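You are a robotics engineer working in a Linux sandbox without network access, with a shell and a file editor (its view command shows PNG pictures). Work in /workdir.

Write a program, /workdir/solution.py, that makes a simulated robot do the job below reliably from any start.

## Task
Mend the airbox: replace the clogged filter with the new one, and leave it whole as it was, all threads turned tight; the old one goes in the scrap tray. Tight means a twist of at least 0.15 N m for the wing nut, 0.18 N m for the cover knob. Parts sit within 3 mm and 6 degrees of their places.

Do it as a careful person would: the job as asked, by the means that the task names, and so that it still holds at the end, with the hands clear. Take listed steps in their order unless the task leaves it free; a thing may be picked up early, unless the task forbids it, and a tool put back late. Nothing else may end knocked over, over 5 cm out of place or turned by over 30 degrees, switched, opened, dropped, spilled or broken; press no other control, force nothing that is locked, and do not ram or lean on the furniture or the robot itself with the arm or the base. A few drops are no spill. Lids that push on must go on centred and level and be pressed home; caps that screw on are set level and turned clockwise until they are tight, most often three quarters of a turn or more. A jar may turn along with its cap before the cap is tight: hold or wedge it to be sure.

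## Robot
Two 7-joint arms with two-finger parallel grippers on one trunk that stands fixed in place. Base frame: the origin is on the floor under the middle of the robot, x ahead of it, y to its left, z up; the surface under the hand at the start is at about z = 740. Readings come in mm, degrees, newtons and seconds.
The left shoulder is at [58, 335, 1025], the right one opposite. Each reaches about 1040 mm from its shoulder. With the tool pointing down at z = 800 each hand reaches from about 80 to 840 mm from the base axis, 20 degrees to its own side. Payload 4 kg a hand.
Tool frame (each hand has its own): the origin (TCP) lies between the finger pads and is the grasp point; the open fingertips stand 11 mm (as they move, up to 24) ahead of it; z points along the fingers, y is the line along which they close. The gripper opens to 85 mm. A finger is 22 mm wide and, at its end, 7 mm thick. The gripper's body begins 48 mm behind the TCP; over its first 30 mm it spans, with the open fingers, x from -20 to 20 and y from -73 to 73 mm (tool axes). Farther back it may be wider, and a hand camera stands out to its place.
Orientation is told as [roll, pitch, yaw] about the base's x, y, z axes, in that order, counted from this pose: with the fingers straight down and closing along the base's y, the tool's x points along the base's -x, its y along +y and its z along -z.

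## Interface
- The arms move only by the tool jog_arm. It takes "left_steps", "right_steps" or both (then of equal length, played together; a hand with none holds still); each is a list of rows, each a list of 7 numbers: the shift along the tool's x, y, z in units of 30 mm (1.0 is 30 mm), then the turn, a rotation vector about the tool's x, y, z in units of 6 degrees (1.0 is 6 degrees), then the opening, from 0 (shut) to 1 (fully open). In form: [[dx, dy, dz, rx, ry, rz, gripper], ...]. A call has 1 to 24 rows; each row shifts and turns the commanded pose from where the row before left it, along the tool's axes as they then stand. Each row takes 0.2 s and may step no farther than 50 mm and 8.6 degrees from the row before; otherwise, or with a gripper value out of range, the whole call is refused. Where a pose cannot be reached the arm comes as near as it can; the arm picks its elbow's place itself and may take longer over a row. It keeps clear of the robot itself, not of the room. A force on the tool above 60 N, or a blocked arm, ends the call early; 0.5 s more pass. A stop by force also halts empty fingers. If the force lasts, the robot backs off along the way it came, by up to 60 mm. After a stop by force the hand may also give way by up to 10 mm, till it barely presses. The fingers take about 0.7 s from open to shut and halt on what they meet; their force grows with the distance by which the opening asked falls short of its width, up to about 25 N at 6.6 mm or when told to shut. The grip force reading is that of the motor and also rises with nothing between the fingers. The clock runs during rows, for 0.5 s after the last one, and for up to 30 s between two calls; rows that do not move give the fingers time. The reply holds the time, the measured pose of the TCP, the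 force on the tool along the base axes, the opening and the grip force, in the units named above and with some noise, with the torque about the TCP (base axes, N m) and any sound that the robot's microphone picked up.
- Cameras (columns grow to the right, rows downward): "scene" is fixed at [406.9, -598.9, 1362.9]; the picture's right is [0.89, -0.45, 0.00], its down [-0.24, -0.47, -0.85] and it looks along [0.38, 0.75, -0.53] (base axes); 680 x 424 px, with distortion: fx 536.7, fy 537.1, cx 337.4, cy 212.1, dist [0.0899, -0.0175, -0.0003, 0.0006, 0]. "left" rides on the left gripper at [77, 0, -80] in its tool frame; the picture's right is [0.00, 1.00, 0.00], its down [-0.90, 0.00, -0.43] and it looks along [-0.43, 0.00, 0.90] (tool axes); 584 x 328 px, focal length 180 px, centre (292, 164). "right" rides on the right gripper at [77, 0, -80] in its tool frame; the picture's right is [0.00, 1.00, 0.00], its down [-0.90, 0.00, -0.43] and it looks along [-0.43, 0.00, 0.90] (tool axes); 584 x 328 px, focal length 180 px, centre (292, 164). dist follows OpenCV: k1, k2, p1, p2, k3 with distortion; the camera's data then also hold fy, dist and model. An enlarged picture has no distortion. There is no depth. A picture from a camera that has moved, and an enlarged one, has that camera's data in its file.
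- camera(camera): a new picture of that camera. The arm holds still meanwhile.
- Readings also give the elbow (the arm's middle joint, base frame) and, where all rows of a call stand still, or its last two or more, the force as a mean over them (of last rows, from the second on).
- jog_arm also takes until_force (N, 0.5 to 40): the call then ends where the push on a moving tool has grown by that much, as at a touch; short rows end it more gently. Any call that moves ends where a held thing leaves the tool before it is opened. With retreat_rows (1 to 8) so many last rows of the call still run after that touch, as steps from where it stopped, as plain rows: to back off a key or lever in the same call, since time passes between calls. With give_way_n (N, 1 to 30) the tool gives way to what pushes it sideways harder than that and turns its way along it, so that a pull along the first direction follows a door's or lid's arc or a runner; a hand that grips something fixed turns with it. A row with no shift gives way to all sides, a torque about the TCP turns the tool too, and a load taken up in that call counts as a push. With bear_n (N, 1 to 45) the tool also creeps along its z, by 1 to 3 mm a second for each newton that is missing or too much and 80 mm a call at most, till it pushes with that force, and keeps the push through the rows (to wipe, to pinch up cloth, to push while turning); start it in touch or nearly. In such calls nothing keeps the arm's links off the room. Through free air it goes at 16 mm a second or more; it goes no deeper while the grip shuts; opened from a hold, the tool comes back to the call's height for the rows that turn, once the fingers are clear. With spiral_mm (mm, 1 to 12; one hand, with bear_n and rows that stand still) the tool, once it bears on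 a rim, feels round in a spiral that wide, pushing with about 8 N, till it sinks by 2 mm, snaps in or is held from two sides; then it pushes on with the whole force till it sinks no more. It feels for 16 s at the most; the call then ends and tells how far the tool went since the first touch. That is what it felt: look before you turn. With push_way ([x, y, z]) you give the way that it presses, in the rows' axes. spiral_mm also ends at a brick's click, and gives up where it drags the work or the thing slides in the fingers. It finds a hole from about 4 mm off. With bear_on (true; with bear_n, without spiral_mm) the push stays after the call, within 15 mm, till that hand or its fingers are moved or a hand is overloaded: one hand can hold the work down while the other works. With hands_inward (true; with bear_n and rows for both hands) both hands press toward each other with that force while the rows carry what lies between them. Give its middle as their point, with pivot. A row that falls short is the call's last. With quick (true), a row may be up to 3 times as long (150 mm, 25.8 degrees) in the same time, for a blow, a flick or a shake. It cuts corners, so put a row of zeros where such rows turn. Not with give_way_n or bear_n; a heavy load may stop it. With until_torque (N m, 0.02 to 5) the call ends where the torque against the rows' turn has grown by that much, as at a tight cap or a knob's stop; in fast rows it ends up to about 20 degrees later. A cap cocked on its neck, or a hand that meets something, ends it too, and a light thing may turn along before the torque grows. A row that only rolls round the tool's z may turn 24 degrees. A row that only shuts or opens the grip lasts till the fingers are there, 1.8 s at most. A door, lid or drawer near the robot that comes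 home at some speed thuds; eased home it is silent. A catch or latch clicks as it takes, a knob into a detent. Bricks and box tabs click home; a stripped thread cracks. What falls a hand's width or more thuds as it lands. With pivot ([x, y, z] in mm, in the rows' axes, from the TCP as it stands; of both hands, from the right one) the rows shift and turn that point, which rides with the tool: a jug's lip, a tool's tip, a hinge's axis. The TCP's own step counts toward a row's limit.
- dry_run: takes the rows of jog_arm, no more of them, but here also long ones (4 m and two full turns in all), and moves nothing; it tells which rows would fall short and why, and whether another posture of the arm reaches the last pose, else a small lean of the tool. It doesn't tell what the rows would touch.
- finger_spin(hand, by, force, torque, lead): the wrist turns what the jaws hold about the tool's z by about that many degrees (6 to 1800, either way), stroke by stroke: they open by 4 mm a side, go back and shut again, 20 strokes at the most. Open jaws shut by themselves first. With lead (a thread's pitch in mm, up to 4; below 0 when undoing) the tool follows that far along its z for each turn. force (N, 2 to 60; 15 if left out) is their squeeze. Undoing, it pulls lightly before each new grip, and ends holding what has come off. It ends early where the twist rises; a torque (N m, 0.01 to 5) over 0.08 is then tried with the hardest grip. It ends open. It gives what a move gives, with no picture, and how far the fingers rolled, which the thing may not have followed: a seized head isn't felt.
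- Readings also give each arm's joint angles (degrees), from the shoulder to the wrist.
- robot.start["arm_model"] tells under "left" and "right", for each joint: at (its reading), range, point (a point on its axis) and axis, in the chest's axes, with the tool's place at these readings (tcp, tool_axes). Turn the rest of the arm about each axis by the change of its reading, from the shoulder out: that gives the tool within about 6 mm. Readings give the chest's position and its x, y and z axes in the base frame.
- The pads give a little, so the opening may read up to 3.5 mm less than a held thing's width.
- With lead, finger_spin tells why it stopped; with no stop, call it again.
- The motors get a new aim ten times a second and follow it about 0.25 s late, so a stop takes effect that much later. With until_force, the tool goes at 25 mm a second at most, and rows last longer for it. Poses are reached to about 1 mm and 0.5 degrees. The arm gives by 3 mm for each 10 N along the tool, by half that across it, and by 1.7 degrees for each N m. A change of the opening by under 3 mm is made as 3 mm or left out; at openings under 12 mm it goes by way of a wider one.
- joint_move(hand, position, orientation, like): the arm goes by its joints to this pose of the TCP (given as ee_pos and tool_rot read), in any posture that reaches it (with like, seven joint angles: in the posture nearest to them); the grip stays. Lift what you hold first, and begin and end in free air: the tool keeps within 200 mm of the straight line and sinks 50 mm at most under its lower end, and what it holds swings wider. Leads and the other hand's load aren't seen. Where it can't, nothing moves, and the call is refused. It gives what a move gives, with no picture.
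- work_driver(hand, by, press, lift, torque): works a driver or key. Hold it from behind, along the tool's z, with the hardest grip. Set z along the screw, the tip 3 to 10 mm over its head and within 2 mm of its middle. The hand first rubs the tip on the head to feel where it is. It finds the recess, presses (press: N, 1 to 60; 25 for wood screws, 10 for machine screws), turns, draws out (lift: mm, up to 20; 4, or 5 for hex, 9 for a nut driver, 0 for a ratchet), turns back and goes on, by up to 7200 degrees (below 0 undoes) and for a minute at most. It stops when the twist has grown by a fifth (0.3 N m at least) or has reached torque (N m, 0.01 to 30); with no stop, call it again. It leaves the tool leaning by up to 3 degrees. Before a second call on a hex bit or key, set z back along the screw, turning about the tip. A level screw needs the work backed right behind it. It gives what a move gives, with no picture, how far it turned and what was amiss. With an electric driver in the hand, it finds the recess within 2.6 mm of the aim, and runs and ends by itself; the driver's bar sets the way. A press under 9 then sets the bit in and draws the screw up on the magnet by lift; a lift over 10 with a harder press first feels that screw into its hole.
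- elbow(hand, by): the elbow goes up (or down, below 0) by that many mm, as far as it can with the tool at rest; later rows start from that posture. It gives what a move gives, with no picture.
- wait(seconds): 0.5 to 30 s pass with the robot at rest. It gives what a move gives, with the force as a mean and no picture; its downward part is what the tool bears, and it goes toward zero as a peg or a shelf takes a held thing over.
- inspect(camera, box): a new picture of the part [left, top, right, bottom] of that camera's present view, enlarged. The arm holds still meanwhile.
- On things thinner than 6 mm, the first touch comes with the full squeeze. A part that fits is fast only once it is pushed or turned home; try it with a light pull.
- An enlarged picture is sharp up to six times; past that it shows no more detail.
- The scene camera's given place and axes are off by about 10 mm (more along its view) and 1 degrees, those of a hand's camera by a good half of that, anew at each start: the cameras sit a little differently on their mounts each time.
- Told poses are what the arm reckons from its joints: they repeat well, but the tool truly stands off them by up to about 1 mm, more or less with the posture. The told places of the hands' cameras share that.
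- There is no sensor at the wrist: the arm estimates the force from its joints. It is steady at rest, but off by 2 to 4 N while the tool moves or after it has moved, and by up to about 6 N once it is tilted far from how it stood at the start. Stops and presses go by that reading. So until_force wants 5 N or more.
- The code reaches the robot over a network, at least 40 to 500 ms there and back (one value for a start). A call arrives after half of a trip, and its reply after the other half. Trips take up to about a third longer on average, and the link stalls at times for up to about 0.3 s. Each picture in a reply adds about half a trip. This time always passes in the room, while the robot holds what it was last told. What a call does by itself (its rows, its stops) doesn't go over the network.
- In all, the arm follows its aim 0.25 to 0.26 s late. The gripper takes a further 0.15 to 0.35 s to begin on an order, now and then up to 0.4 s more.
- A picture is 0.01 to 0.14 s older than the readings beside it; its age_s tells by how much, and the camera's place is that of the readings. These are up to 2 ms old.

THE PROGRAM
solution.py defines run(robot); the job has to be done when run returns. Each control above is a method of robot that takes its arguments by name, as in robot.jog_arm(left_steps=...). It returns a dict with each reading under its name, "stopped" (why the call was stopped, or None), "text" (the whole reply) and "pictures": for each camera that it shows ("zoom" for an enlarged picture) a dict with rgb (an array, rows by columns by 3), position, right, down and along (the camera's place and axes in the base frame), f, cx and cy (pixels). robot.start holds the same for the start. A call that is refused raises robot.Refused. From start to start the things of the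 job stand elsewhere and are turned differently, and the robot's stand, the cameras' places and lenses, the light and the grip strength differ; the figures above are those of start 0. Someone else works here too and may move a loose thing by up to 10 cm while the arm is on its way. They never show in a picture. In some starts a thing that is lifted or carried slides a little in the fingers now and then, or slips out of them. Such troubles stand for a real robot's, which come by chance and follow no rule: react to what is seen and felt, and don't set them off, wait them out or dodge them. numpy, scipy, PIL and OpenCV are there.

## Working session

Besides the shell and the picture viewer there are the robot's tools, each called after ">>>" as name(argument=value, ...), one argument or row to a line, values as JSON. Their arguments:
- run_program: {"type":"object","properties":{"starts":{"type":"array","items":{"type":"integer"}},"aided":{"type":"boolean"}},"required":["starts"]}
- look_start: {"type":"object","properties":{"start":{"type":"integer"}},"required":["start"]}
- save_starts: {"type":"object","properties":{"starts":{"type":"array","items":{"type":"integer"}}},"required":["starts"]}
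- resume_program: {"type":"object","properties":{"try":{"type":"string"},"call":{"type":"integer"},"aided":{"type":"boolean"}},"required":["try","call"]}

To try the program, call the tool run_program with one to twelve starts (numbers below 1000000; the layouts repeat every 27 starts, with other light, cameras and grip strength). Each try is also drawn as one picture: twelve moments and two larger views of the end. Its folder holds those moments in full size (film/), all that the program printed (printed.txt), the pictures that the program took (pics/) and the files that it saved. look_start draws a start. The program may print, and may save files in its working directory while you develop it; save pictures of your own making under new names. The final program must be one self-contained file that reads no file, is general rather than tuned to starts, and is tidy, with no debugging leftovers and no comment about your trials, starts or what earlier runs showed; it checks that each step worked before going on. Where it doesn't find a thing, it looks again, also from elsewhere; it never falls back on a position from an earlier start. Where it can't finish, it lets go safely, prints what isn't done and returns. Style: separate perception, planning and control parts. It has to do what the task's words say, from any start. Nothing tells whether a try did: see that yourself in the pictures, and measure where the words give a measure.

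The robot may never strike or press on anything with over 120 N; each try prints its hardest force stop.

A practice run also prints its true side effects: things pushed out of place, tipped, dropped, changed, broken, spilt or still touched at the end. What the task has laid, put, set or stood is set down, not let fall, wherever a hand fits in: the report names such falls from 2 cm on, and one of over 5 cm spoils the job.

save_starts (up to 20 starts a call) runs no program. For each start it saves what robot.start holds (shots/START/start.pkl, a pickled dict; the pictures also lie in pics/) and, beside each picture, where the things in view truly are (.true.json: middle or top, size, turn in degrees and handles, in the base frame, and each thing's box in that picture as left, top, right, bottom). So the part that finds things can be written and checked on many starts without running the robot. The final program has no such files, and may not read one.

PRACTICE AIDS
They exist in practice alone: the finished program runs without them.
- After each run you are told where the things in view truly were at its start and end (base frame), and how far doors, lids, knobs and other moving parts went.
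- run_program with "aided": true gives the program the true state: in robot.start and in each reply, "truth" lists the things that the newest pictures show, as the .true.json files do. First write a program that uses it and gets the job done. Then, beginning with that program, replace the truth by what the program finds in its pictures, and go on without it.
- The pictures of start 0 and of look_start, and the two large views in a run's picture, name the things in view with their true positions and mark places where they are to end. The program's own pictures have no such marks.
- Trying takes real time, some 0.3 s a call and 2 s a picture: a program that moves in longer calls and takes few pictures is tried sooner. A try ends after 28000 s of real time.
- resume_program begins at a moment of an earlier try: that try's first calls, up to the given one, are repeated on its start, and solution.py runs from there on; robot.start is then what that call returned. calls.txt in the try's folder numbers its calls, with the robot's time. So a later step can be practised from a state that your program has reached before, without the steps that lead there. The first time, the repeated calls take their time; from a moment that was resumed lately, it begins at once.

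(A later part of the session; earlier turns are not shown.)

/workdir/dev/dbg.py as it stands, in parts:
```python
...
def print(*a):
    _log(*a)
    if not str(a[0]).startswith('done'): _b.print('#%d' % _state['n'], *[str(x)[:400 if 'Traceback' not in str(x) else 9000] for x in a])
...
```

View /tmp/m.png

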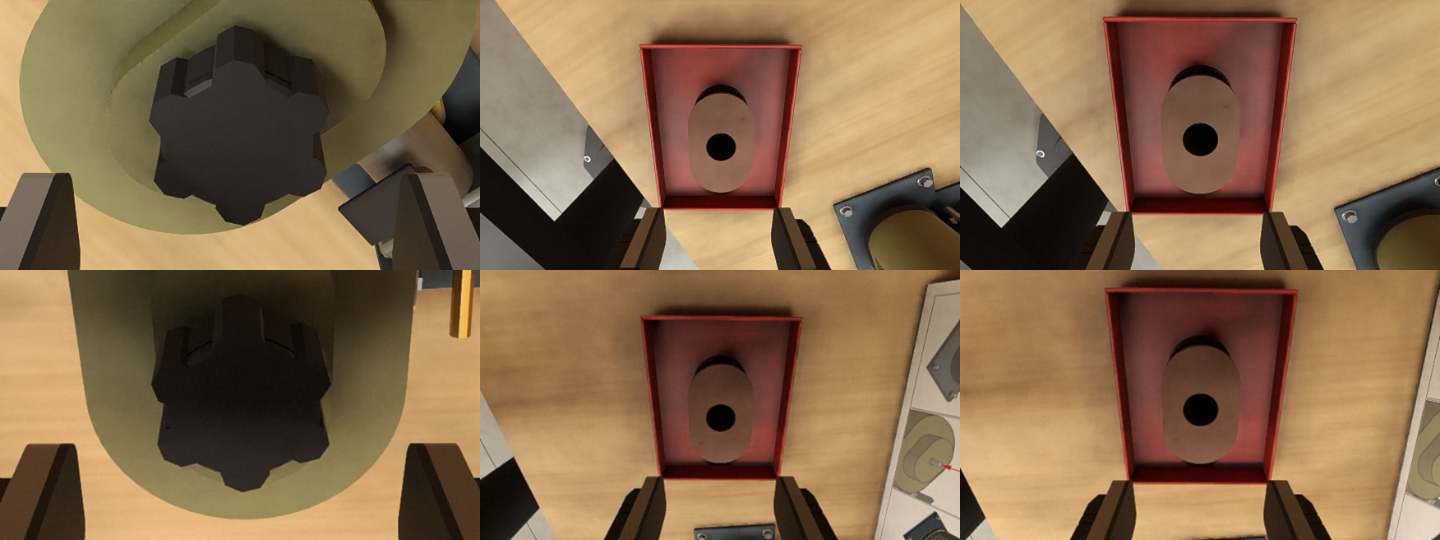

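```bash
cd /workdir/runs; grep -l "cover knob.*TRUE.* 132" 0[34]*/log.txt; f=$(grep -l "cover knob.*TRUE.* 132" 0[34]*/log.txt | head -1); n=$(grep -n "^done: fit the cover$" $f | cut -d: -f1); tail -n +$n $f | grep -v "~ off\|MOUNT" | sed -E 's/ J\[[^]]*\]//; s/mount>//' | cut -c1-200 | tail -62; sed -n '/^KNOB/,/)$/p' ../dev/p1_parts.py | head -20
```

```text
031_start88/log.txt
032_start110/log.txt
032_start115/log.txt
033_start142/log.txt
036_start17/log.txt
036_start18/log.txt
037_start18/log.txt
037_start44/log.txt
037_start45/log.txt
037_start47/log.txt
043_start2018/log.txt
043_start3004/log.txt
043_start3009/log.txt
044_start3014/log.txt
044_start3017/log.txt
#496 t948 r lower_onto_stud>lower>shift>move n13 d[0.0, -0.0, -13.0] r-0 g0 {'until_force': 7} -> [650.5, -49.9, 899.4] [0.1, 0.1, -29.7] F[1.3, -0.9, 5.4] Mz0.00 w33.2  
#497 t954 r start_thread n24 d[0.9, -2.6, 2.6] r-192 g0  -> [649.2, -49.2, 898.7] [0.1, 0.2, 137.7] F[1.2, 0.4, 3.8] Mz0.05 w33.2  
#498 t955 r start_thread n6 d[0.1, -0.7, -0.1] r-48 g0  -> [649.7, -48.9, 898.5] [0.1, 0.2, 90.1] F[0.7, -0.6, 2.6] Mz0.10 w33.2  
#499 t957 r start_thread>lifts_off>move n3 d[-0.0, 0.0, 5.3] r0 g0  -> [650.0, -49.2, 898.7] [0.1, 0.2, 90.2] F[1.6, 0.1, -8.6] Mz0.04 w33.2  
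#500 t959 r screw_down>regrip>open n2 d[-0.0, 0.0, -0.0] r-0 g52  -> [650.0, -49.2, 898.7] [0.1, 0.2, 90.2] F[1.2, -0.2, -0.7] Mz0.12 w52.1  
#501 t964 r screw_down>regrip n15 d[0.6, -0.6, -3.3] r240 g52  -> [649.8, -49.4, 899.9] [0.1, 0.0, -29.9] F[-0.6, 0.4, 1.9] Mz-0.04 w52.1  
#502 t965 r screw_down>regrip>shut_on n2 d[-0.0, 0.0, -0.0] r-0 g0  -> [649.7, -49.6, 900.0] [0.0, 0.0, -30.0] F[-1.1, -0.2, 2.2] Mz-0.02 w33.2  
#503 t970 r screw_down n13 d[-0.0, 0.0, -0.0] r-245 g0 {'until_torque': 0.5} -> [650.1, -50.0, 899.5] [0.0, 0.1, 85.4] F[-2.1, -1.2, 0.8] Mz0.04 w33.2  
#504 t971 r screw_down>regrip>open n2 d[-0.0, 0.0, -0.0] r-0 g52  -> [650.3, -49.5, 899.8] [0.0, 0.1, 85.6] F[1.3, 0.0, 0.8] Mz0.11 w52.1  
#505 t976 r screw_down>regrip n14 d[0.0, -0.1, -0.9] r240 g52  -> [650.1, -49.6, 898.7] [0.1, -0.1, -34.8] F[0.3, 1.3, 0.9] Mz0.02 w52.1  
#506 t977 r screw_down>regrip>shut_on n2 d[-0.0, 0.0, -0.0] r-0 g0  -> [649.9, -49.7, 899.0] [0.1, -0.1, -34.8] F[0.7, 1.4, 0.7] Mz0.02 w32.8  
#507 t981 r screw_down n12 d[-0.0, 0.0, -0.0] r-240 g0 {'until_torque': 0.5} -> [650.2, -50.0, 898.3] [0.0, 0.0, 85.5] F[1.4, 1.0, 0.9] Mz0.00 w32.8  
#508 t983 r screw_down>regrip>open n2 d[-0.0, 0.0, -0.0] r-0 g52  -> [650.4, -49.5, 899.1] [0.0, -0.1, 85.5] F[1.3, 1.1, 1.0] Mz0.11 w51.7  
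#509 t988 r screw_down>regrip n14 d[-0.1, -0.1, -0.7] r240 g52  -> [650.0, -49.6, 897.6] [0.1, 0.0, -34.5] F[1.2, 0.1, 0.9] Mz0.10 w51.7  
#510 t989 r screw_down>regrip>shut_on n2 d[-0.0, 0.0, -0.0] r-0 g0  -> [650.1, -49.9, 898.4] [0.0, 0.0, -34.6] F[1.4, 0.6, 0.9] Mz-0.10 w33.2  
#511 t995 r screw_down n12 d[-0.0, 0.0, -0.0] r-240 g0 {'until_torque': 0.5} -> [649.9, -49.8, 898.0] [0.0, 0.0, 85.5] F[0.4, 0.2, 0.3] Mz0.01 w33.2  
#512 t996 r screw_down>regrip>open n2 d[-0.0, 0.0, -0.0] r-0 g52  -> [649.9, -49.8, 898.0] [0.0, 0.0, 85.5] F[-0.1, -0.2, 0.3] Mz0.02 w52.1  
#513 t1001 r screw_down>regrip n14 d[-0.1, -0.1, -0.6] r240 g52  -> [649.9, -50.1, 897.7] [-0.1, -0.1, -34.6] F[0.2, 0.4, 0.0] Mz0.03 w52.1  
#514 t1002 r screw_down>regrip>shut_on n2 d[-0.0, 0.0, -0.0] r-0 g0  -> [650.0, -50.0, 897.7] [-0.1, -0.1, -34.6] F[0.4, 0.4, 0.1] Mz0.04 w33.2  
#515 t1007 r screw_down n12 d[-0.0, 0.0, -0.0] r-240 g0 {'until_torque': 0.5} -> [649.9, -49.5, 896.9] [-0.1, -0.1, 85.5] F[0.8, -0.2, 0.9] Mz0.01 w33.2  
#516 t1008 r screw_down>regrip>open n2 d[-0.0, 0.0, -0.0] r-0 g52  -> [649.9, -49.7, 898.0] [-0.1, -0.1, 85.4] F[1.1, 1.0, 0.8] Mz0.08 w52.1  
#517 t1013 r screw_down>regrip n14 d[-0.1, 0.1, -0.8] r240 g52  -> [649.4, -49.5, 897.1] [0.0, -0.2, -34.5] F[1.1, -0.2, 0.9] Mz0.04 w52.1  
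#518 t1014 r screw_down>regrip>shut_on n2 d[-0.0, 0.0, -0.0] r-0 g0  -> [649.4, -49.5, 897.3] [0.1, -0.2, -34.6] F[1.3, -0.1, 0.9] Mz0.03 w32.8  
#519 t1018 r screw_down n12 d[-0.0, 0.0, -0.0] r-240 g0 {'until_torque': 0.5} -> [649.9, -50.5, 896.2] [0.1, 0.0, 85.3] F[3.2, -3.8, 0.9] Mz0.14 w32.8  
#520 t1020 r screw_down>regrip>open n2 d[-0.0, 0.0, -0.0] r-0 g52  -> [649.6, -49.3, 896.7] [0.1, 0.0, 85.7] F[0.0, 1.9, 0.0] Mz0.02 w51.7  
#521 t1024 r screw_down>regrip n14 d[0.1, 0.0, -0.9] r240 g52  -> [650.0, -49.5, 896.1] [0.1, -0.1, -34.9] F[0.4, 0.8, 2.3] Mz0.06 w51.7  
#522 t1026 r screw_down>regrip>shut_on n2 d[-0.0, 0.0, -0.0] r-0 g0  -> [650.1, -49.6, 896.3] [0.1, -0.1, -35.0] F[-0.3, 0.5, 2.8] Mz0.04 w33.2  
#523 t1030 r screw_down n12 d[-0.0, 0.0, -0.0] r-240 g0 {'until_torque': 0.5} -> [650.1, -49.6, 895.6] [0.2, -0.1, 85.6] F[0.6, 0.4, 0.5] Mz0.07 w33.2  
#524 t1032 r screw_down>regrip>open n2 d[-0.0, 0.0, -0.0] r-0 g52  -> [650.2, -49.6, 895.7] [0.2, -0.1, 85.7] F[0.0, 0.7, 0.5] Mz0.10 w52.1  
#525 t1037 r screw_down>regrip n14 d[-0.0, -0.1, -0.7] r240 g52  -> [650.3, -49.5, 895.6] [0.2, -0.2, -34.5] F[1.6, 0.7, 0.4] Mz0.09 w52.1  
#526 t1038 r screw_down>regrip>shut_on n2 d[-0.0, 0.0, -0.0] r-0 g0  -> [650.0, -49.6, 895.7] [0.1, -0.2, -34.5] F[0.2, 0.2, 0.9] Mz0.05 w33.2  
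#527 t1043 r screw_down>tighten n23 d[-0.0, 0.0, -0.0] r-40 g0 {'until_torque': 0.35} -> [649.9, -49.7, 895.6] [0.1, -0.2, -74.3] F[0.0, 0.6, -0.1] Mz0.07 w33.2  
#528 t1049 r screw_down>tighten n23 d[-0.0, 0.0, -0.0] r-40 g0 {'until_torque': 0.35} -> [649.6, -49.7, 895.5] [0.1, -0.2, -114.3] F[1.0, -0.1, -0.5] Mz0.00 w33.2  
#529 t1056 r screw_down>tighten n23 d[-0.0, 0.0, -0.0] r-40 g0 {'until_torque': 0.35} -> [649.6, -49.6, 895.3] [0.1, -0.2, -154.5] F[0.7, -0.4, 2.1] Mz-0.12 w33.2  
#530 t1064 r screw_down>tighten n23 d[-0.0, 0.0, -0.0] r-40 g0 {'until_torque': 0.35} -> [649.6, -49.5, 895.2] [0.1, -0.2, 165.3] F[0.3, 1.2, 1.8] Mz-0.02 w33.2  
#531 t1069 r screw_down>tighten n23 d[-0.0, 0.0, -0.0] r-40 g0 {'until_torque': 0.35} -> [649.7, -49.5, 895.1] [0.1, -0.2, 125.8] F[1.6, 0.1, 1.2] Mz-0.03 w33.2  
#532 t1076 r screw_down>tighten n23 d[-0.0, 0.0, -0.0] r-40 g0 {'until_torque': 0.35} -> [649.8, -49.5, 895.0] [0.1, -0.2, 85.7] F[-0.5, 1.1, 0.4] Mz-0.05 w33.2  
#533 t1077 r screw_down>regrip>open n2 d[-0.0, 0.0, -0.0] r-0 g52  -> [649.8, -49.5, 895.0] [0.1, -0.2, 85.7] F[-0.3, 1.2, 0.4] Mz-0.04 w52.1  
#534 t1082 r screw_down>regrip n14 d[-0.1, -0.1, -0.8] r240 g52  -> [649.6, -49.8, 894.6] [0.2, 0.1, -34.2] F[2.4, -1.6, 0.8] Mz0.19 w52.1  
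#535 t1084 r screw_down>regrip>shut_on n2 d[-0.0, 0.0, -0.0] r-0 g0  -> [649.8, -49.7, 894.9] [0.2, 0.1, -34.3] F[1.8, -1.0, 1.0] Mz0.20 w32.8  
#536 t1089 r screw_down>tighten n23 d[-0.0, 0.0, -0.0] r-40 g0 {'until_torque': 0.35} -> [649.7, -49.6, 894.8] [0.2, 0.1, -74.4] F[0.5, -1.0, 1.3] Mz-0.08 w32.8  
#537 t1097 r screw_down>tighten n23 d[-0.0, 0.0, -0.0] r-40 g0 {'until_torque': 0.35} -> [649.8, -49.6, 894.7] [0.2, 0.1, -114.0] F[1.4, 1.0, 1.6] Mz0.18 w32.8  
#538 t1102 r screw_down>tighten n23 d[-0.0, 0.0, -0.0] r-40 g0 {'until_torque': 0.35} -> [649.8, -49.6, 894.6] [0.2, 0.1, -154.2] F[0.0, -0.9, 0.7] Mz-0.05 w32.8  
#539 t1110 r screw_down>tighten n23 d[-0.0, 0.0, -0.0] r-40 g0 {'until_torque': 0.35} -> [649.9, -49.6, 894.5] [0.2, 0.1, 165.6] F[1.3, 0.5, -0.3] Mz0.00 w32.8  
#540 t1115 r screw_down>tighten n23 d[-0.0, 0.0, -0.0] r-40 g0 {'until_torque': 0.35} -> [649.9, -49.7, 894.3] [0.2, 0.1, 126.0] F[0.2, 0.3, 1.8] Mz-0.01 w32.8  
#541 t1122 r screw_down>tighten n23 d[-0.0, 0.0, -0.0] r-40 g0 {'until_torque': 0.35} -> [649.9, -49.8, 894.1] [0.1, 0.1, 86.6] F[1.5, 0.1, 1.0] Mz-0.25 w32.8 STOP stopped in row 21 (right hand): the 
#542 t1123 r screw_down>regrip>open n2 d[-0.0, 0.0, -0.0] r-0 g52  -> [649.9, -49.7, 894.1] [0.2, 0.1, 87.2] F[2.1, -0.5, 0.6] Mz-0.04 w51.7  
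#543 t1128 r screw_down>regrip n14 d[-0.2, -0.0, -0.3] r240 g52  -> [649.9, -49.3, 893.7] [0.0, -0.1, -33.0] F[1.0, -0.5, 0.6] Mz0.07 w51.7  
#544 t1130 r screw_down>regrip>shut_on n2 d[-0.0, 0.0, -0.0] r-0 g0  -> [649.8, -49.5, 894.1] [-0.1, -0.1, -33.0] F[-0.2, -1.6, 1.2] Mz0.29 w33.2  
#545 t1131 r screw_down>tighten n23 d[-0.0, 0.0, -0.0] r-40 g0 {'until_torque': 0.35} -> [649.8, -49.5, 894.0] [-0.2, 0.0, -34.4] F[0.4, -0.8, 1.2] Mz0.15 w33.2 STOP stopped in row 3 (right hand): the
#546 t1132 r screw_down>tighten n4 d[-0.0, 0.0, -0.0] r-2 g0  -> [649.8, -49.5, 894.0] [-0.3, 0.0, -36.3] F[2.1, 0.4, 1.9] Mz0.11 w33.2  
#547 t1134 r screw_down>tighten n4 d[-0.0, 0.0, -0.0] r-3 g0  -> [649.9, -49.5, 893.9] [-0.3, -0.1, -38.7] F[-1.1, 0.5, 0.4] Mz0.41 w33.2  
#548 t1135 r screw_down>tighten>open n2 d[-0.0, 0.0, -0.0] r-0 g52  -> [649.8, -49.4, 893.9] [-0.3, -0.1, -39.3] F[1.4, 0.7, 0.2] Mz-0.14 w52.1  
#549 t1136 r screw_down>tighten n3 d[-0.0, 0.0, -0.0] r-0 g52  -> [649.8, -49.5, 893.9] [-0.3, -0.1, -39.3] F[1.1, 0.8, 0.3] Mz-0.14 w52.1  
#550 t1137 r shift>move n2 d[0.0, -0.1, 30.0] r-0 g52  -> [649.2, -49.4, 924.5] [-0.3, -0.1, -39.3] F[1.1, -0.6, 0.6] Mz0.06 w52.1  
#551 t1138 r find_on_stud>seen_on_stud>hand_over>go_over>go>move n1 d[0.1, -0.2, 4.8] r-0 g52  -> [649.5, -49.9, 929.5] [0.2, -0.2, -39.3] F[0.9, 0.3, 1.1] Mz0.03 w52.1  
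   LOC #552 find_on_stud>seen_on_stud>look cover knob ok shares [0.78, 0.75, 0.74] col 0.94 pose [649.62, -50.2, 867.98, 0.0, 0.0, -97.18] TRUE [650.0, -50.0] 868.0 -98.0 0
done: fit the cover knob
#553 t1140 r park>withdraw>move n4 d[-0.0, 0.0, 40.0] r-0 g52  -> [649.3, -49.7, 969.1] [0.2, -0.2, -39.3] F[2.4, 0.4, 0.6] Mz0.02 w52.1  
#554 t1141 r park>withdraw>move n1 d[-0.0, 0.0, -0.0] r-0 g52  -> [649.3, -49.9, 968.8] [0.1, -0.2, -39.3] F[2.2, 0.2, 0.7] Mz0.02 w52.1  
#555 t1144 r park>travel>go>move n13 d[247.4, -394.7, 61.0] r-46 g52  -> [421.0, -470.7, 1029.3] [0.3, 0.0, -85.1] F[0.0, 0.9, 0.7] Mz-0.03 w52.1  
real seconds 1099
KNOB = Part('cover knob', knob_solids(),
            [lifted(knob_outline(), z) for z in (20, 4.5)] + [circle(radius, 0) for radius in (11, 3.2)],
            'black', period=60, rests=(ON_SIDE, INVERTED), seat=128, width=33, opening=52, grip=26,
            pinches=across(12, 33, (30, 90, 150)) + across(12, 36.4, (0, 60, 120)),
            ledges=(STUD_TOP,), pitch=1.0, stroke=240)
```

```bash
cd /workdir/dev; cat t30.py | sed '/^for p in/,$d' > t32.py; cat >> t32.py <<'EOF'
for r in rows:
    if r[1] == 'knob' and not -117 <= r[4] <= -94: print(r)
for r in rows:
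    if r[1] == 'nut' and not 9 <= r[4] <= 30: print(r[0], r[4], end='; ')
EOF
python3 t32.py
cat > /workdir/solution.py <<'EOF'
import numpy as np
def run(robot):
    r = robot.start
    def show(tag, r):
        print(tag, r['left_ee_pos'], r['left_tool_rot'], r['left_force'], r['left_moment'], r['left_gripper_width'], r.get('stopped'),
              [(t['centre'], t['foot_top_z'], t['yaw'], t['tilt']) for t in r.get('truth', []) or [] if t.get('name') == 'cover knob' and 'centre' in t])
    show('start', r)
    show('look', robot.camera(camera='left') | {k: v for k, v in r.items() if k.startswith('left')})
    show('shut', robot.jog_arm(left_steps=[[0, 0, 0, 0, 0, 0, 0]] * 4))
    for k in range(5):
        show('turn', robot.jog_arm(left_steps=[[0, 0, 0, 0, 0, 1.5 / 6, 0]] + [[0, 0, 0, 0, 0, 0, 0]] * 3))
    show('open', robot.jog_arm(left_steps=[[0, 0, 0, 0, 0, 0, 52 / 85]] * 5))
    show('look', robot.camera(camera='left') | {k: v for k, v in r.items() if k.startswith('left')})
EOF
```

```text
('031_start87', 'knob', 0.39, 0.3529411764705849, -57.0, 32.8)
('032_start110', 'knob', 0.61, 0.3529411764705849, 132.0, 33.5)
('032_start114', 'knob', 0.52, 0.3529411764705849, -68.0, 32.7)
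('033_start111', 'knob', 0.8600000000000001, 0.6470588235294085, -127.0, 33.1)
('040_start11', 'knob', 0.31, 0.3529411764705849, -147.0, 33.5)
('043_start3003', 'knob', 0.49, 0.29411764705882354, -61.0, 32.8)
('043_start3008', 'knob', 0.55, 0.41176470588234626, -93.0, 32.9)
031_start61 -117.0; 031_start87 61.0; 031_start88 -103.0; 031_start90 -103.0; 031_start93 -95.0; 031_start95 -117.0; 032_start114 64.0; 032_start115 -96.0; 032_start117 -112.0; 032_start120 -97.0; 033_start118 -104.0; 033_start122 -86.0; 033_start142 -98.0; 033_start145 -103.0; 037_start17 -103.0; 037_start18 -104.0; 037_start44 -119.0; 037_start45 -105.0; 037_start47 -106.0; 043_start2018 -105.0; 043_start3000 -101.0; 043_start3003 64.0; 043_start3004 -103.0; 043_start3006 -102.0; 043_start3007 -104.0; 043_start3008 40.0; 043_start3009 -101.0; 044_start3011 -100.0; 044_start3014 -110.0; 044_start3015 -99.0; 044_start3017 -100.0; 046_start122 -96.0; 046_start3014 -101.0; 046_start3015 -97.0; 
```

>>> resume_program(
  try="047_start5006",
  call=490,
  aided=true,
)

```text
start 5006: the program ran to its end; ended at 1077 s after 9 calls; force stops 0; side effects: none; picture: runs/048_start5006/film.png
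truly, at the start (base frame, mm): new filter middle [499.0, 40.0, 765.0], turned -176.0 degrees; airbox cover middle [650.0, 100.0, 819.0], turned -90.0 degrees; cover knob middle [650.0, 100.0, 878.0], turned -90.0 degrees; scrap tray top [644.0, 351.0, 744.0], turned -95.0 degrees; scrap tray middle [644.0, 351.0, 755.0], turned -95.0 degrees
truly, at the end (base frame, mm): airbox cover middle [651.0, 100.0, 819.0], turned -90.0 degrees; cover knob middle [650.0, 100.0, 878.0], turned 150.0 degrees; clogged filter middle [644.0, 354.0, 769.0], turned 85.0 degrees; scrap tray middle [644.0, 351.0, 755.0], turned -95.0 degrees; leaflet middle [933.0, 237.0, 873.0], turned -87.0 degrees
start [649.4, 100.3, 924.6] [0.0, -0.2, -92.0] [0.1, 0.9, 0.2] [-0.3, -0.22, 0.08] 51.9 None [([650.0, 100.0, 878.0], [868.0, 888.0], 150.0, 0)]
look [649.4, 100.3, 924.6] [0.0, -0.2, -92.0] [0.1, 0.9, 0.2] [-0.3, -0.22, 0.08] 51.9 None [([650.0, 100.0, 878.0], [868.0, 888.0], 150.0, 0)]
shut [649.5, 100.2, 924.2] [0.0, -0.2, -92.0] [0.4, 0.9, 0.5] [-0.35, -0.15, 0.11] 0.0 None [([650.0, 100.0, 878.0], [868.0, 888.0], 150.0, 0)]
turn [649.5, 100.2, 924.3] [0.0, -0.2, -93.5] [-1.1, 1.3, 1.9] [-0.31, -0.27, 0.11] 0.0 None [([650.0, 100.0, 878.0], [868.0, 888.0], 150.0, 0)]
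turn [649.4, 100.2, 924.2] [0.0, -0.2, -94.8] [0.1, 0.9, -0.3] [-0.29, 0.01, 0.2] 0.0 None [([650.0, 100.0, 878.0], [868.0, 888.0], 150.0, 0)]
turn [649.4, 100.2, 924.3] [0.0, -0.2, -96.3] [-0.5, 1.0, -1.3] [-0.3, -0.13, 0.2] 0.0 None [([650.0, 100.0, 878.0], [868.0, 888.0], 150.0, 0)]
turn [649.4, 100.2, 924.3] [0.0, -0.2, -97.8] [-1.5, -0.1, 1.6] [-0.13, -0.28, 0.12] 0.0 None [([650.0, 100.0, 878.0], [868.0, 888.0], 150.0, 0)]
turn [649.4, 100.2, 924.2] [0.0, -0.2, -99.6] [0.6, -0.6, 0.0] [-0.2, -0.04, 0.14] 0.0 None [([650.0, 100.0, 878.0], [868.0, 888.0], 150.0, 0)]
open [649.4, 100.2, 924.2] [0.0, -0.1, -99.6] [0.5, -0.6, 0.0] [-0.21, -0.04, 0.14] 51.9 None [([650.0, 100.0, 878.0], [868.0, 888.0], 150.0, 0)]
look [649.4, 100.3, 924.6] [0.0, -0.2, -92.0] [0.1, 0.9, 0.2] [-0.3, -0.22, 0.08] 51.9 None [([650.0, 100.0, 878.0], [868.0, 888.0], 150.0, 0)]
```

```bash
cd /workdir; cp dev_047/solution.py solution.py; md5sum solution.py
```

```text
9a6b4309a0ce01c5e925bd2a023cd953  solution.py
```

```bash
cat > /workdir/solution.py <<'EOF'
import numpy as np
def run(robot):
    def show(tag, r):
        print(tag, r['left_ee_pos'], r['left_tool_rot'], r['left_force'], 'Mz', r['left_moment'][2], r['left_gripper_width'], r.get('stopped'),
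              [(t['centre'], t['yaw'], t['tilt']) for t in r.get('truth', []) or [] if t.get('name') == 'cover knob' and 'centre' in t], 'crack' in r['text'])
    show('start', robot.start)
    show('shut', robot.jog_arm(left_steps=[[0, 0, 0, 0, 0, 0, 0]] * 4))
    for k in range(5):
        show('turn', robot.jog_arm(left_steps=[[0, 0, 0, 0, 0, 1.5 / 6, 0]] + [[0, 0, 0, 0, 0, 0, 0]] * 3))
    show('open', robot.jog_arm(left_steps=[[0, 0, 0, 0, 0, 0, 52 / 85]] * 5))
    show('up', robot.jog_arm(left_steps=[[0, 0, -1, 0, 0, 0, 52 / 85]]))
EOF
cd /workdir/runs; f=032_start110/log.txt;  n=$(grep -n "^done: fit the cover$" $f | cut -d: -f1); tail -n +$n $f | grep -E "start_thread|LOC|tighten|screw_down n" | sed -E 's/ J\[[^]]*\]//; s/mount>//; s/ d\[[^]]*\]//; s/\{.*\}//' | cut -c1-190
```

```text
   LOC #424 pick_up>find_on_table>look cover knob ok shares [0.78, 0.78, 0.77] col 0.9 pose [480.86, 109.91, 740.02, 0.0, -0.0, 91.51] TRUE [480.0, 110.0] 740.0 92.0 0
   LOC #430 pick_up>check_hold cover knob ok shares [0.64, 0.64, 0.62] col 0.82 pose [481.47, 109.5, 770.22, -0.08, -0.24, 91.42] inhand [0.2, 0.1, -25.98, -0.0, -0.23, -119.95] TRUE [480.0,
   LOC #432 lower_onto_stud>check_hold cover knob ok shares [0.67, 0.66, 0.63] col 0.78 pose [600.08, -0.04, 887.87, -0.1, -0.35, 149.69] inhand [0.18, 0.03, -26.0, -0.01, -0.48, -119.9] TRU
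#440 t890 l start_thread n24 r-192 g0  -> [599.9, -0.7, 899.4] [0.3, -0.1, 77.3] F[1.3, 0.3, 4.3] Mz-0.10 w33.2  
#441 t892 l start_thread n6 r-48 g0  -> [599.5, -0.5, 899.3] [0.3, -0.1, 29.4] F[1.5, 0.0, 4.7] Mz-0.13 w33.2  
#442 t893 l start_thread>lifts_off>move n3 r0 g0  -> [599.5, -0.5, 899.3] [0.3, -0.1, 29.7] F[3.2, -1.1, -6.9] Mz-0.18 w33.2  
#446 t906 l screw_down n13 r-241 g0  -> [600.5, 0.1, 899.5] [0.1, 0.0, 27.9] F[1.9, 2.2, 0.3] Mz-0.28 w32.5  
#450 t918 l screw_down n12 r-240 g0  -> [600.3, 0.2, 898.8] [0.1, 0.1, 28.2] F[3.7, -1.1, 1.7] Mz-0.19 w33.2  
#454 t931 l screw_down n12 r-240 g0  -> [600.3, 0.3, 898.0] [0.0, -0.1, 27.9] F[3.9, -2.9, 2.3] Mz-0.21 w33.2  
#458 t943 l screw_down n12 r-240 g0  -> [600.3, 0.2, 897.0] [0.1, -0.1, 27.7] F[6.4, -1.6, 2.7] Mz-0.08 w32.8  
#462 t955 l screw_down n12 r-239 g0  -> [599.9, -0.2, 896.5] [0.1, 0.0, 27.9] F[0.1, -2.5, -0.6] Mz-0.22 w33.2  
#466 t967 l screw_down n12 r-240 g0  -> [599.9, -0.4, 895.7] [0.4, -0.1, 27.8] F[2.5, -1.7, 1.7] Mz-0.04 w33.2  
#470 t981 l screw_down>tighten n23 r-40 g0  -> [599.6, -0.3, 895.5] [0.2, 0.2, -132.2] F[2.9, 0.8, 1.4] Mz-0.22 w32.8  
#471 t986 l screw_down>tighten n23 r-40 g0  -> [599.5, -0.1, 895.3] [0.2, 0.2, -172.3] F[2.0, -1.4, 0.4] Mz-0.20 w32.8  
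#472 t992 l screw_down>tighten n23 r-40 g0  -> [599.6, -0.0, 895.2] [0.2, 0.2, 147.6] F[3.8, -2.2, 0.3] Mz-0.24 w32.8  
#473 t1000 l screw_down>tighten n23 r-40 g0  -> [599.8, 0.1, 895.1] [0.2, 0.3, 107.4] F[0.9, 1.2, 1.2] Mz-0.18 w32.8  
#474 t1005 l screw_down>tighten n23 r-40 g0  -> [600.0, -0.0, 895.0] [0.2, 0.0, 67.7] F[1.6, -0.5, 1.8] Mz-0.15 w32.8  
#475 t1010 l screw_down>tighten n23 r-39 g0  -> [600.0, -0.1, 894.9] [0.2, 0.0, 28.1] F[-0.1, -0.7, 0.1] Mz-0.07 w32.8  
#479 t1024 l screw_down>tighten n23 r-40 g0  -> [600.2, 0.1, 894.3] [0.2, 0.2, -132.2] F[0.4, -1.3, 1.2] Mz-0.20 w33.2  
#480 t1031 l screw_down>tighten n23 r-40 g0  -> [600.3, -0.0, 894.2] [0.3, 0.1, -171.9] F[0.8, -0.2, 1.4] Mz-0.17 w33.2  
#481 t1037 l screw_down>tighten n23 r-40 g0  -> [600.3, -0.1, 894.1] [0.3, 0.0, 147.7] F[0.5, 0.2, 0.8] Mz-0.14 w33.2  
#482 t1043 l screw_down>tighten n23 r-40 g0  -> [600.3, -0.1, 894.0] [0.2, 0.2, 108.0] F[3.6, -1.5, -0.7] Mz-0.16 w33.2  
#483 t1048 l screw_down>tighten n23 r-40 g0  -> [600.2, -0.2, 893.8] [0.3, 0.0, 67.9] F[2.7, -1.0, 0.0] Mz-0.16 w33.2  
#484 t1054 l screw_down>tighten n23 r-40 g0  -> [599.8, -0.4, 893.6] [0.1, -0.2, 28.3] F[3.3, -0.9, -1.6] Mz-0.01 w33.2  
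#488 t1066 l screw_down>tighten n23 r-40 g0  -> [599.8, -0.1, 894.2] [0.2, 0.0, -95.9] F[1.5, -1.5, 3.4] Mz-0.08 w33.2 STOP stopped in row 3 (left hand): the torque grew by the amount asked;
#489 t1067 l screw_down>tighten n4 r-3 g0  -> [599.8, -0.1, 894.1] [0.1, -0.1, -97.8] F[1.7, -2.6, 3.4] Mz-0.08 w33.2  
#490 t1069 l screw_down>tighten n4 r-2 g0  -> [599.8, -0.1, 894.0] [0.1, 0.0, -100.2] F[-0.4, 1.2, 0.8] Mz0.23 w33.5  
#491 t1070 l screw_down>tighten n4 r-3 g0  -> [599.8, -0.1, 894.0] [0.1, -0.1, -102.5] F[2.6, -1.5, 0.8] Mz0.13 w33.5  
#492 t1072 l screw_down>tighten n4 r-3 g0  -> [599.8, -0.1, 893.9] [0.0, -0.1, -105.2] F[-0.5, 1.7, 1.5] Mz0.11 w33.5  
#493 t1073 l screw_down>tighten n4 r-2 g0  -> [599.8, -0.1, 893.8] [0.1, -0.1, -107.4] F[3.7, 0.4, 1.7] Mz0.26 w33.5  
#494 t1074 l screw_down>tighten n4 r-2 g0  -> [599.8, -0.1, 893.6] [0.1, -0.1, -109.9] F[1.0, 0.2, 4.0] Mz0.47 w33.5  
#495 t1076 l screw_down>tighten>open n2 r-0 g52  -> [600.3, -0.2, 894.4] [0.1, -0.1, -110.5] F[2.2, 0.4, 1.6] Mz-0.14 w52.0  
#496 t1077 l screw_down>tighten n3 r-0 g52  -> [600.2, -0.2, 894.3] [0.1, -0.1, -110.5] F[2.3, 0.4, 1.7] Mz-0.14 w52.0  
   LOC #499 find_on_stud>seen_on_stud>look cover knob ok shares [0.8, 0.79, 0.49] col 0.88 pose [600.24, 0.12, 867.55, -0.0, -0.0, 131.41] TRUE [600.0, 0.0] 868.0 132.0 0
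```

>>> resume_program(
  try="047_start5006",
  call=489,
  aided=true,
)

```text
start 5006: the program ran to its end; ended at 1075 s after 8 calls; force stops 0; side effects: none; picture: runs/049_start5006/film.png
truly, at the start (base frame, mm): new filter middle [499.0, 40.0, 765.0], turned -176.0 degrees; airbox cover middle [650.0, 100.0, 819.0], turned -90.0 degrees; cover knob middle [650.0, 100.0, 878.0], turned -90.0 degrees; scrap tray top [644.0, 351.0, 744.0], turned -95.0 degrees; scrap tray middle [644.0, 351.0, 755.0], turned -95.0 degrees
truly, at the end (base frame, mm): new filter middle [650.0, 100.0, 795.0], turned 90.0 degrees; airbox cover middle [651.0, 100.0, 819.0], turned -90.0 degrees; cover knob middle [650.0, 100.0, 878.0], turned 147.0 degrees; clogged filter middle [644.0, 354.0, 769.0], turned 85.0 degrees; scrap tray top [644.0, 351.0, 744.0], turned -95.0 degrees; scrap tray middle [644.0, 351.0, 755.0], turned -95.0 degrees; leaflet middle [933.0, 237.0, 873.0], turned -87.0 degrees
start [649.7, 100.3, 894.3] [0.0, -0.2, -92.0] [-0.6, 1.5, 1.7] Mz 0.16 51.9 None [([650.0, 100.0, 878.0], 150.0, 0)] False
shut [649.7, 100.3, 894.4] [0.0, -0.2, -91.7] [-1.0, 2.1, 1.7] Mz 0.27 33.6 None [([650.0, 100.0, 878.0], 150.0, 0)] False
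turn [649.7, 100.3, 894.3] [0.0, -0.2, -92.8] [-0.4, 1.8, 1.9] Mz 0.46 33.6 None [([650.0, 100.0, 878.0], 149.0, 0)] False
turn [649.7, 100.3, 894.3] [0.0, -0.2, -94.2] [0.1, 0.9, 1.8] Mz 0.55 33.9 None [([650.0, 100.0, 878.0], 148.0, 0)] False
turn [649.8, 100.3, 894.2] [-0.1, -0.2, -95.9] [0.4, 0.7, 1.0] Mz 0.67 33.9 None [([650.0, 100.0, 878.0], 147.0, 0)] False
turn [649.8, 100.5, 894.1] [0.0, -0.2, -97.2] [0.8, 0.0, -0.5] Mz 0.71 33.9 None [([650.0, 100.0, 878.0], 147.0, 0)] False
turn [649.8, 100.5, 894.0] [-0.1, -0.2, -98.5] [0.8, -1.8, 1.2] Mz 0.71 34.5 None [([650.0, 100.0, 878.0], 147.0, 0)] False
open [649.8, 100.5, 894.1] [-0.1, -0.2, -99.6] [0.8, -0.8, -0.4] Mz 0.09 51.9 None [([650.0, 100.0, 878.0], 147.0, 0)] False
up [649.5, 100.1, 923.9] [0.0, -0.2, -99.6] [0.0, -0.9, 2.2] Mz 0.05 51.9 None [([650.0, 100.0, 878.0], 147.0, 0)] False
```

```bash
cd /workdir; cp dev_047/solution.py solution.py; md5sum solution.py
```

```text
9a6b4309a0ce01c5e925bd2a023cd953  solution.py
```

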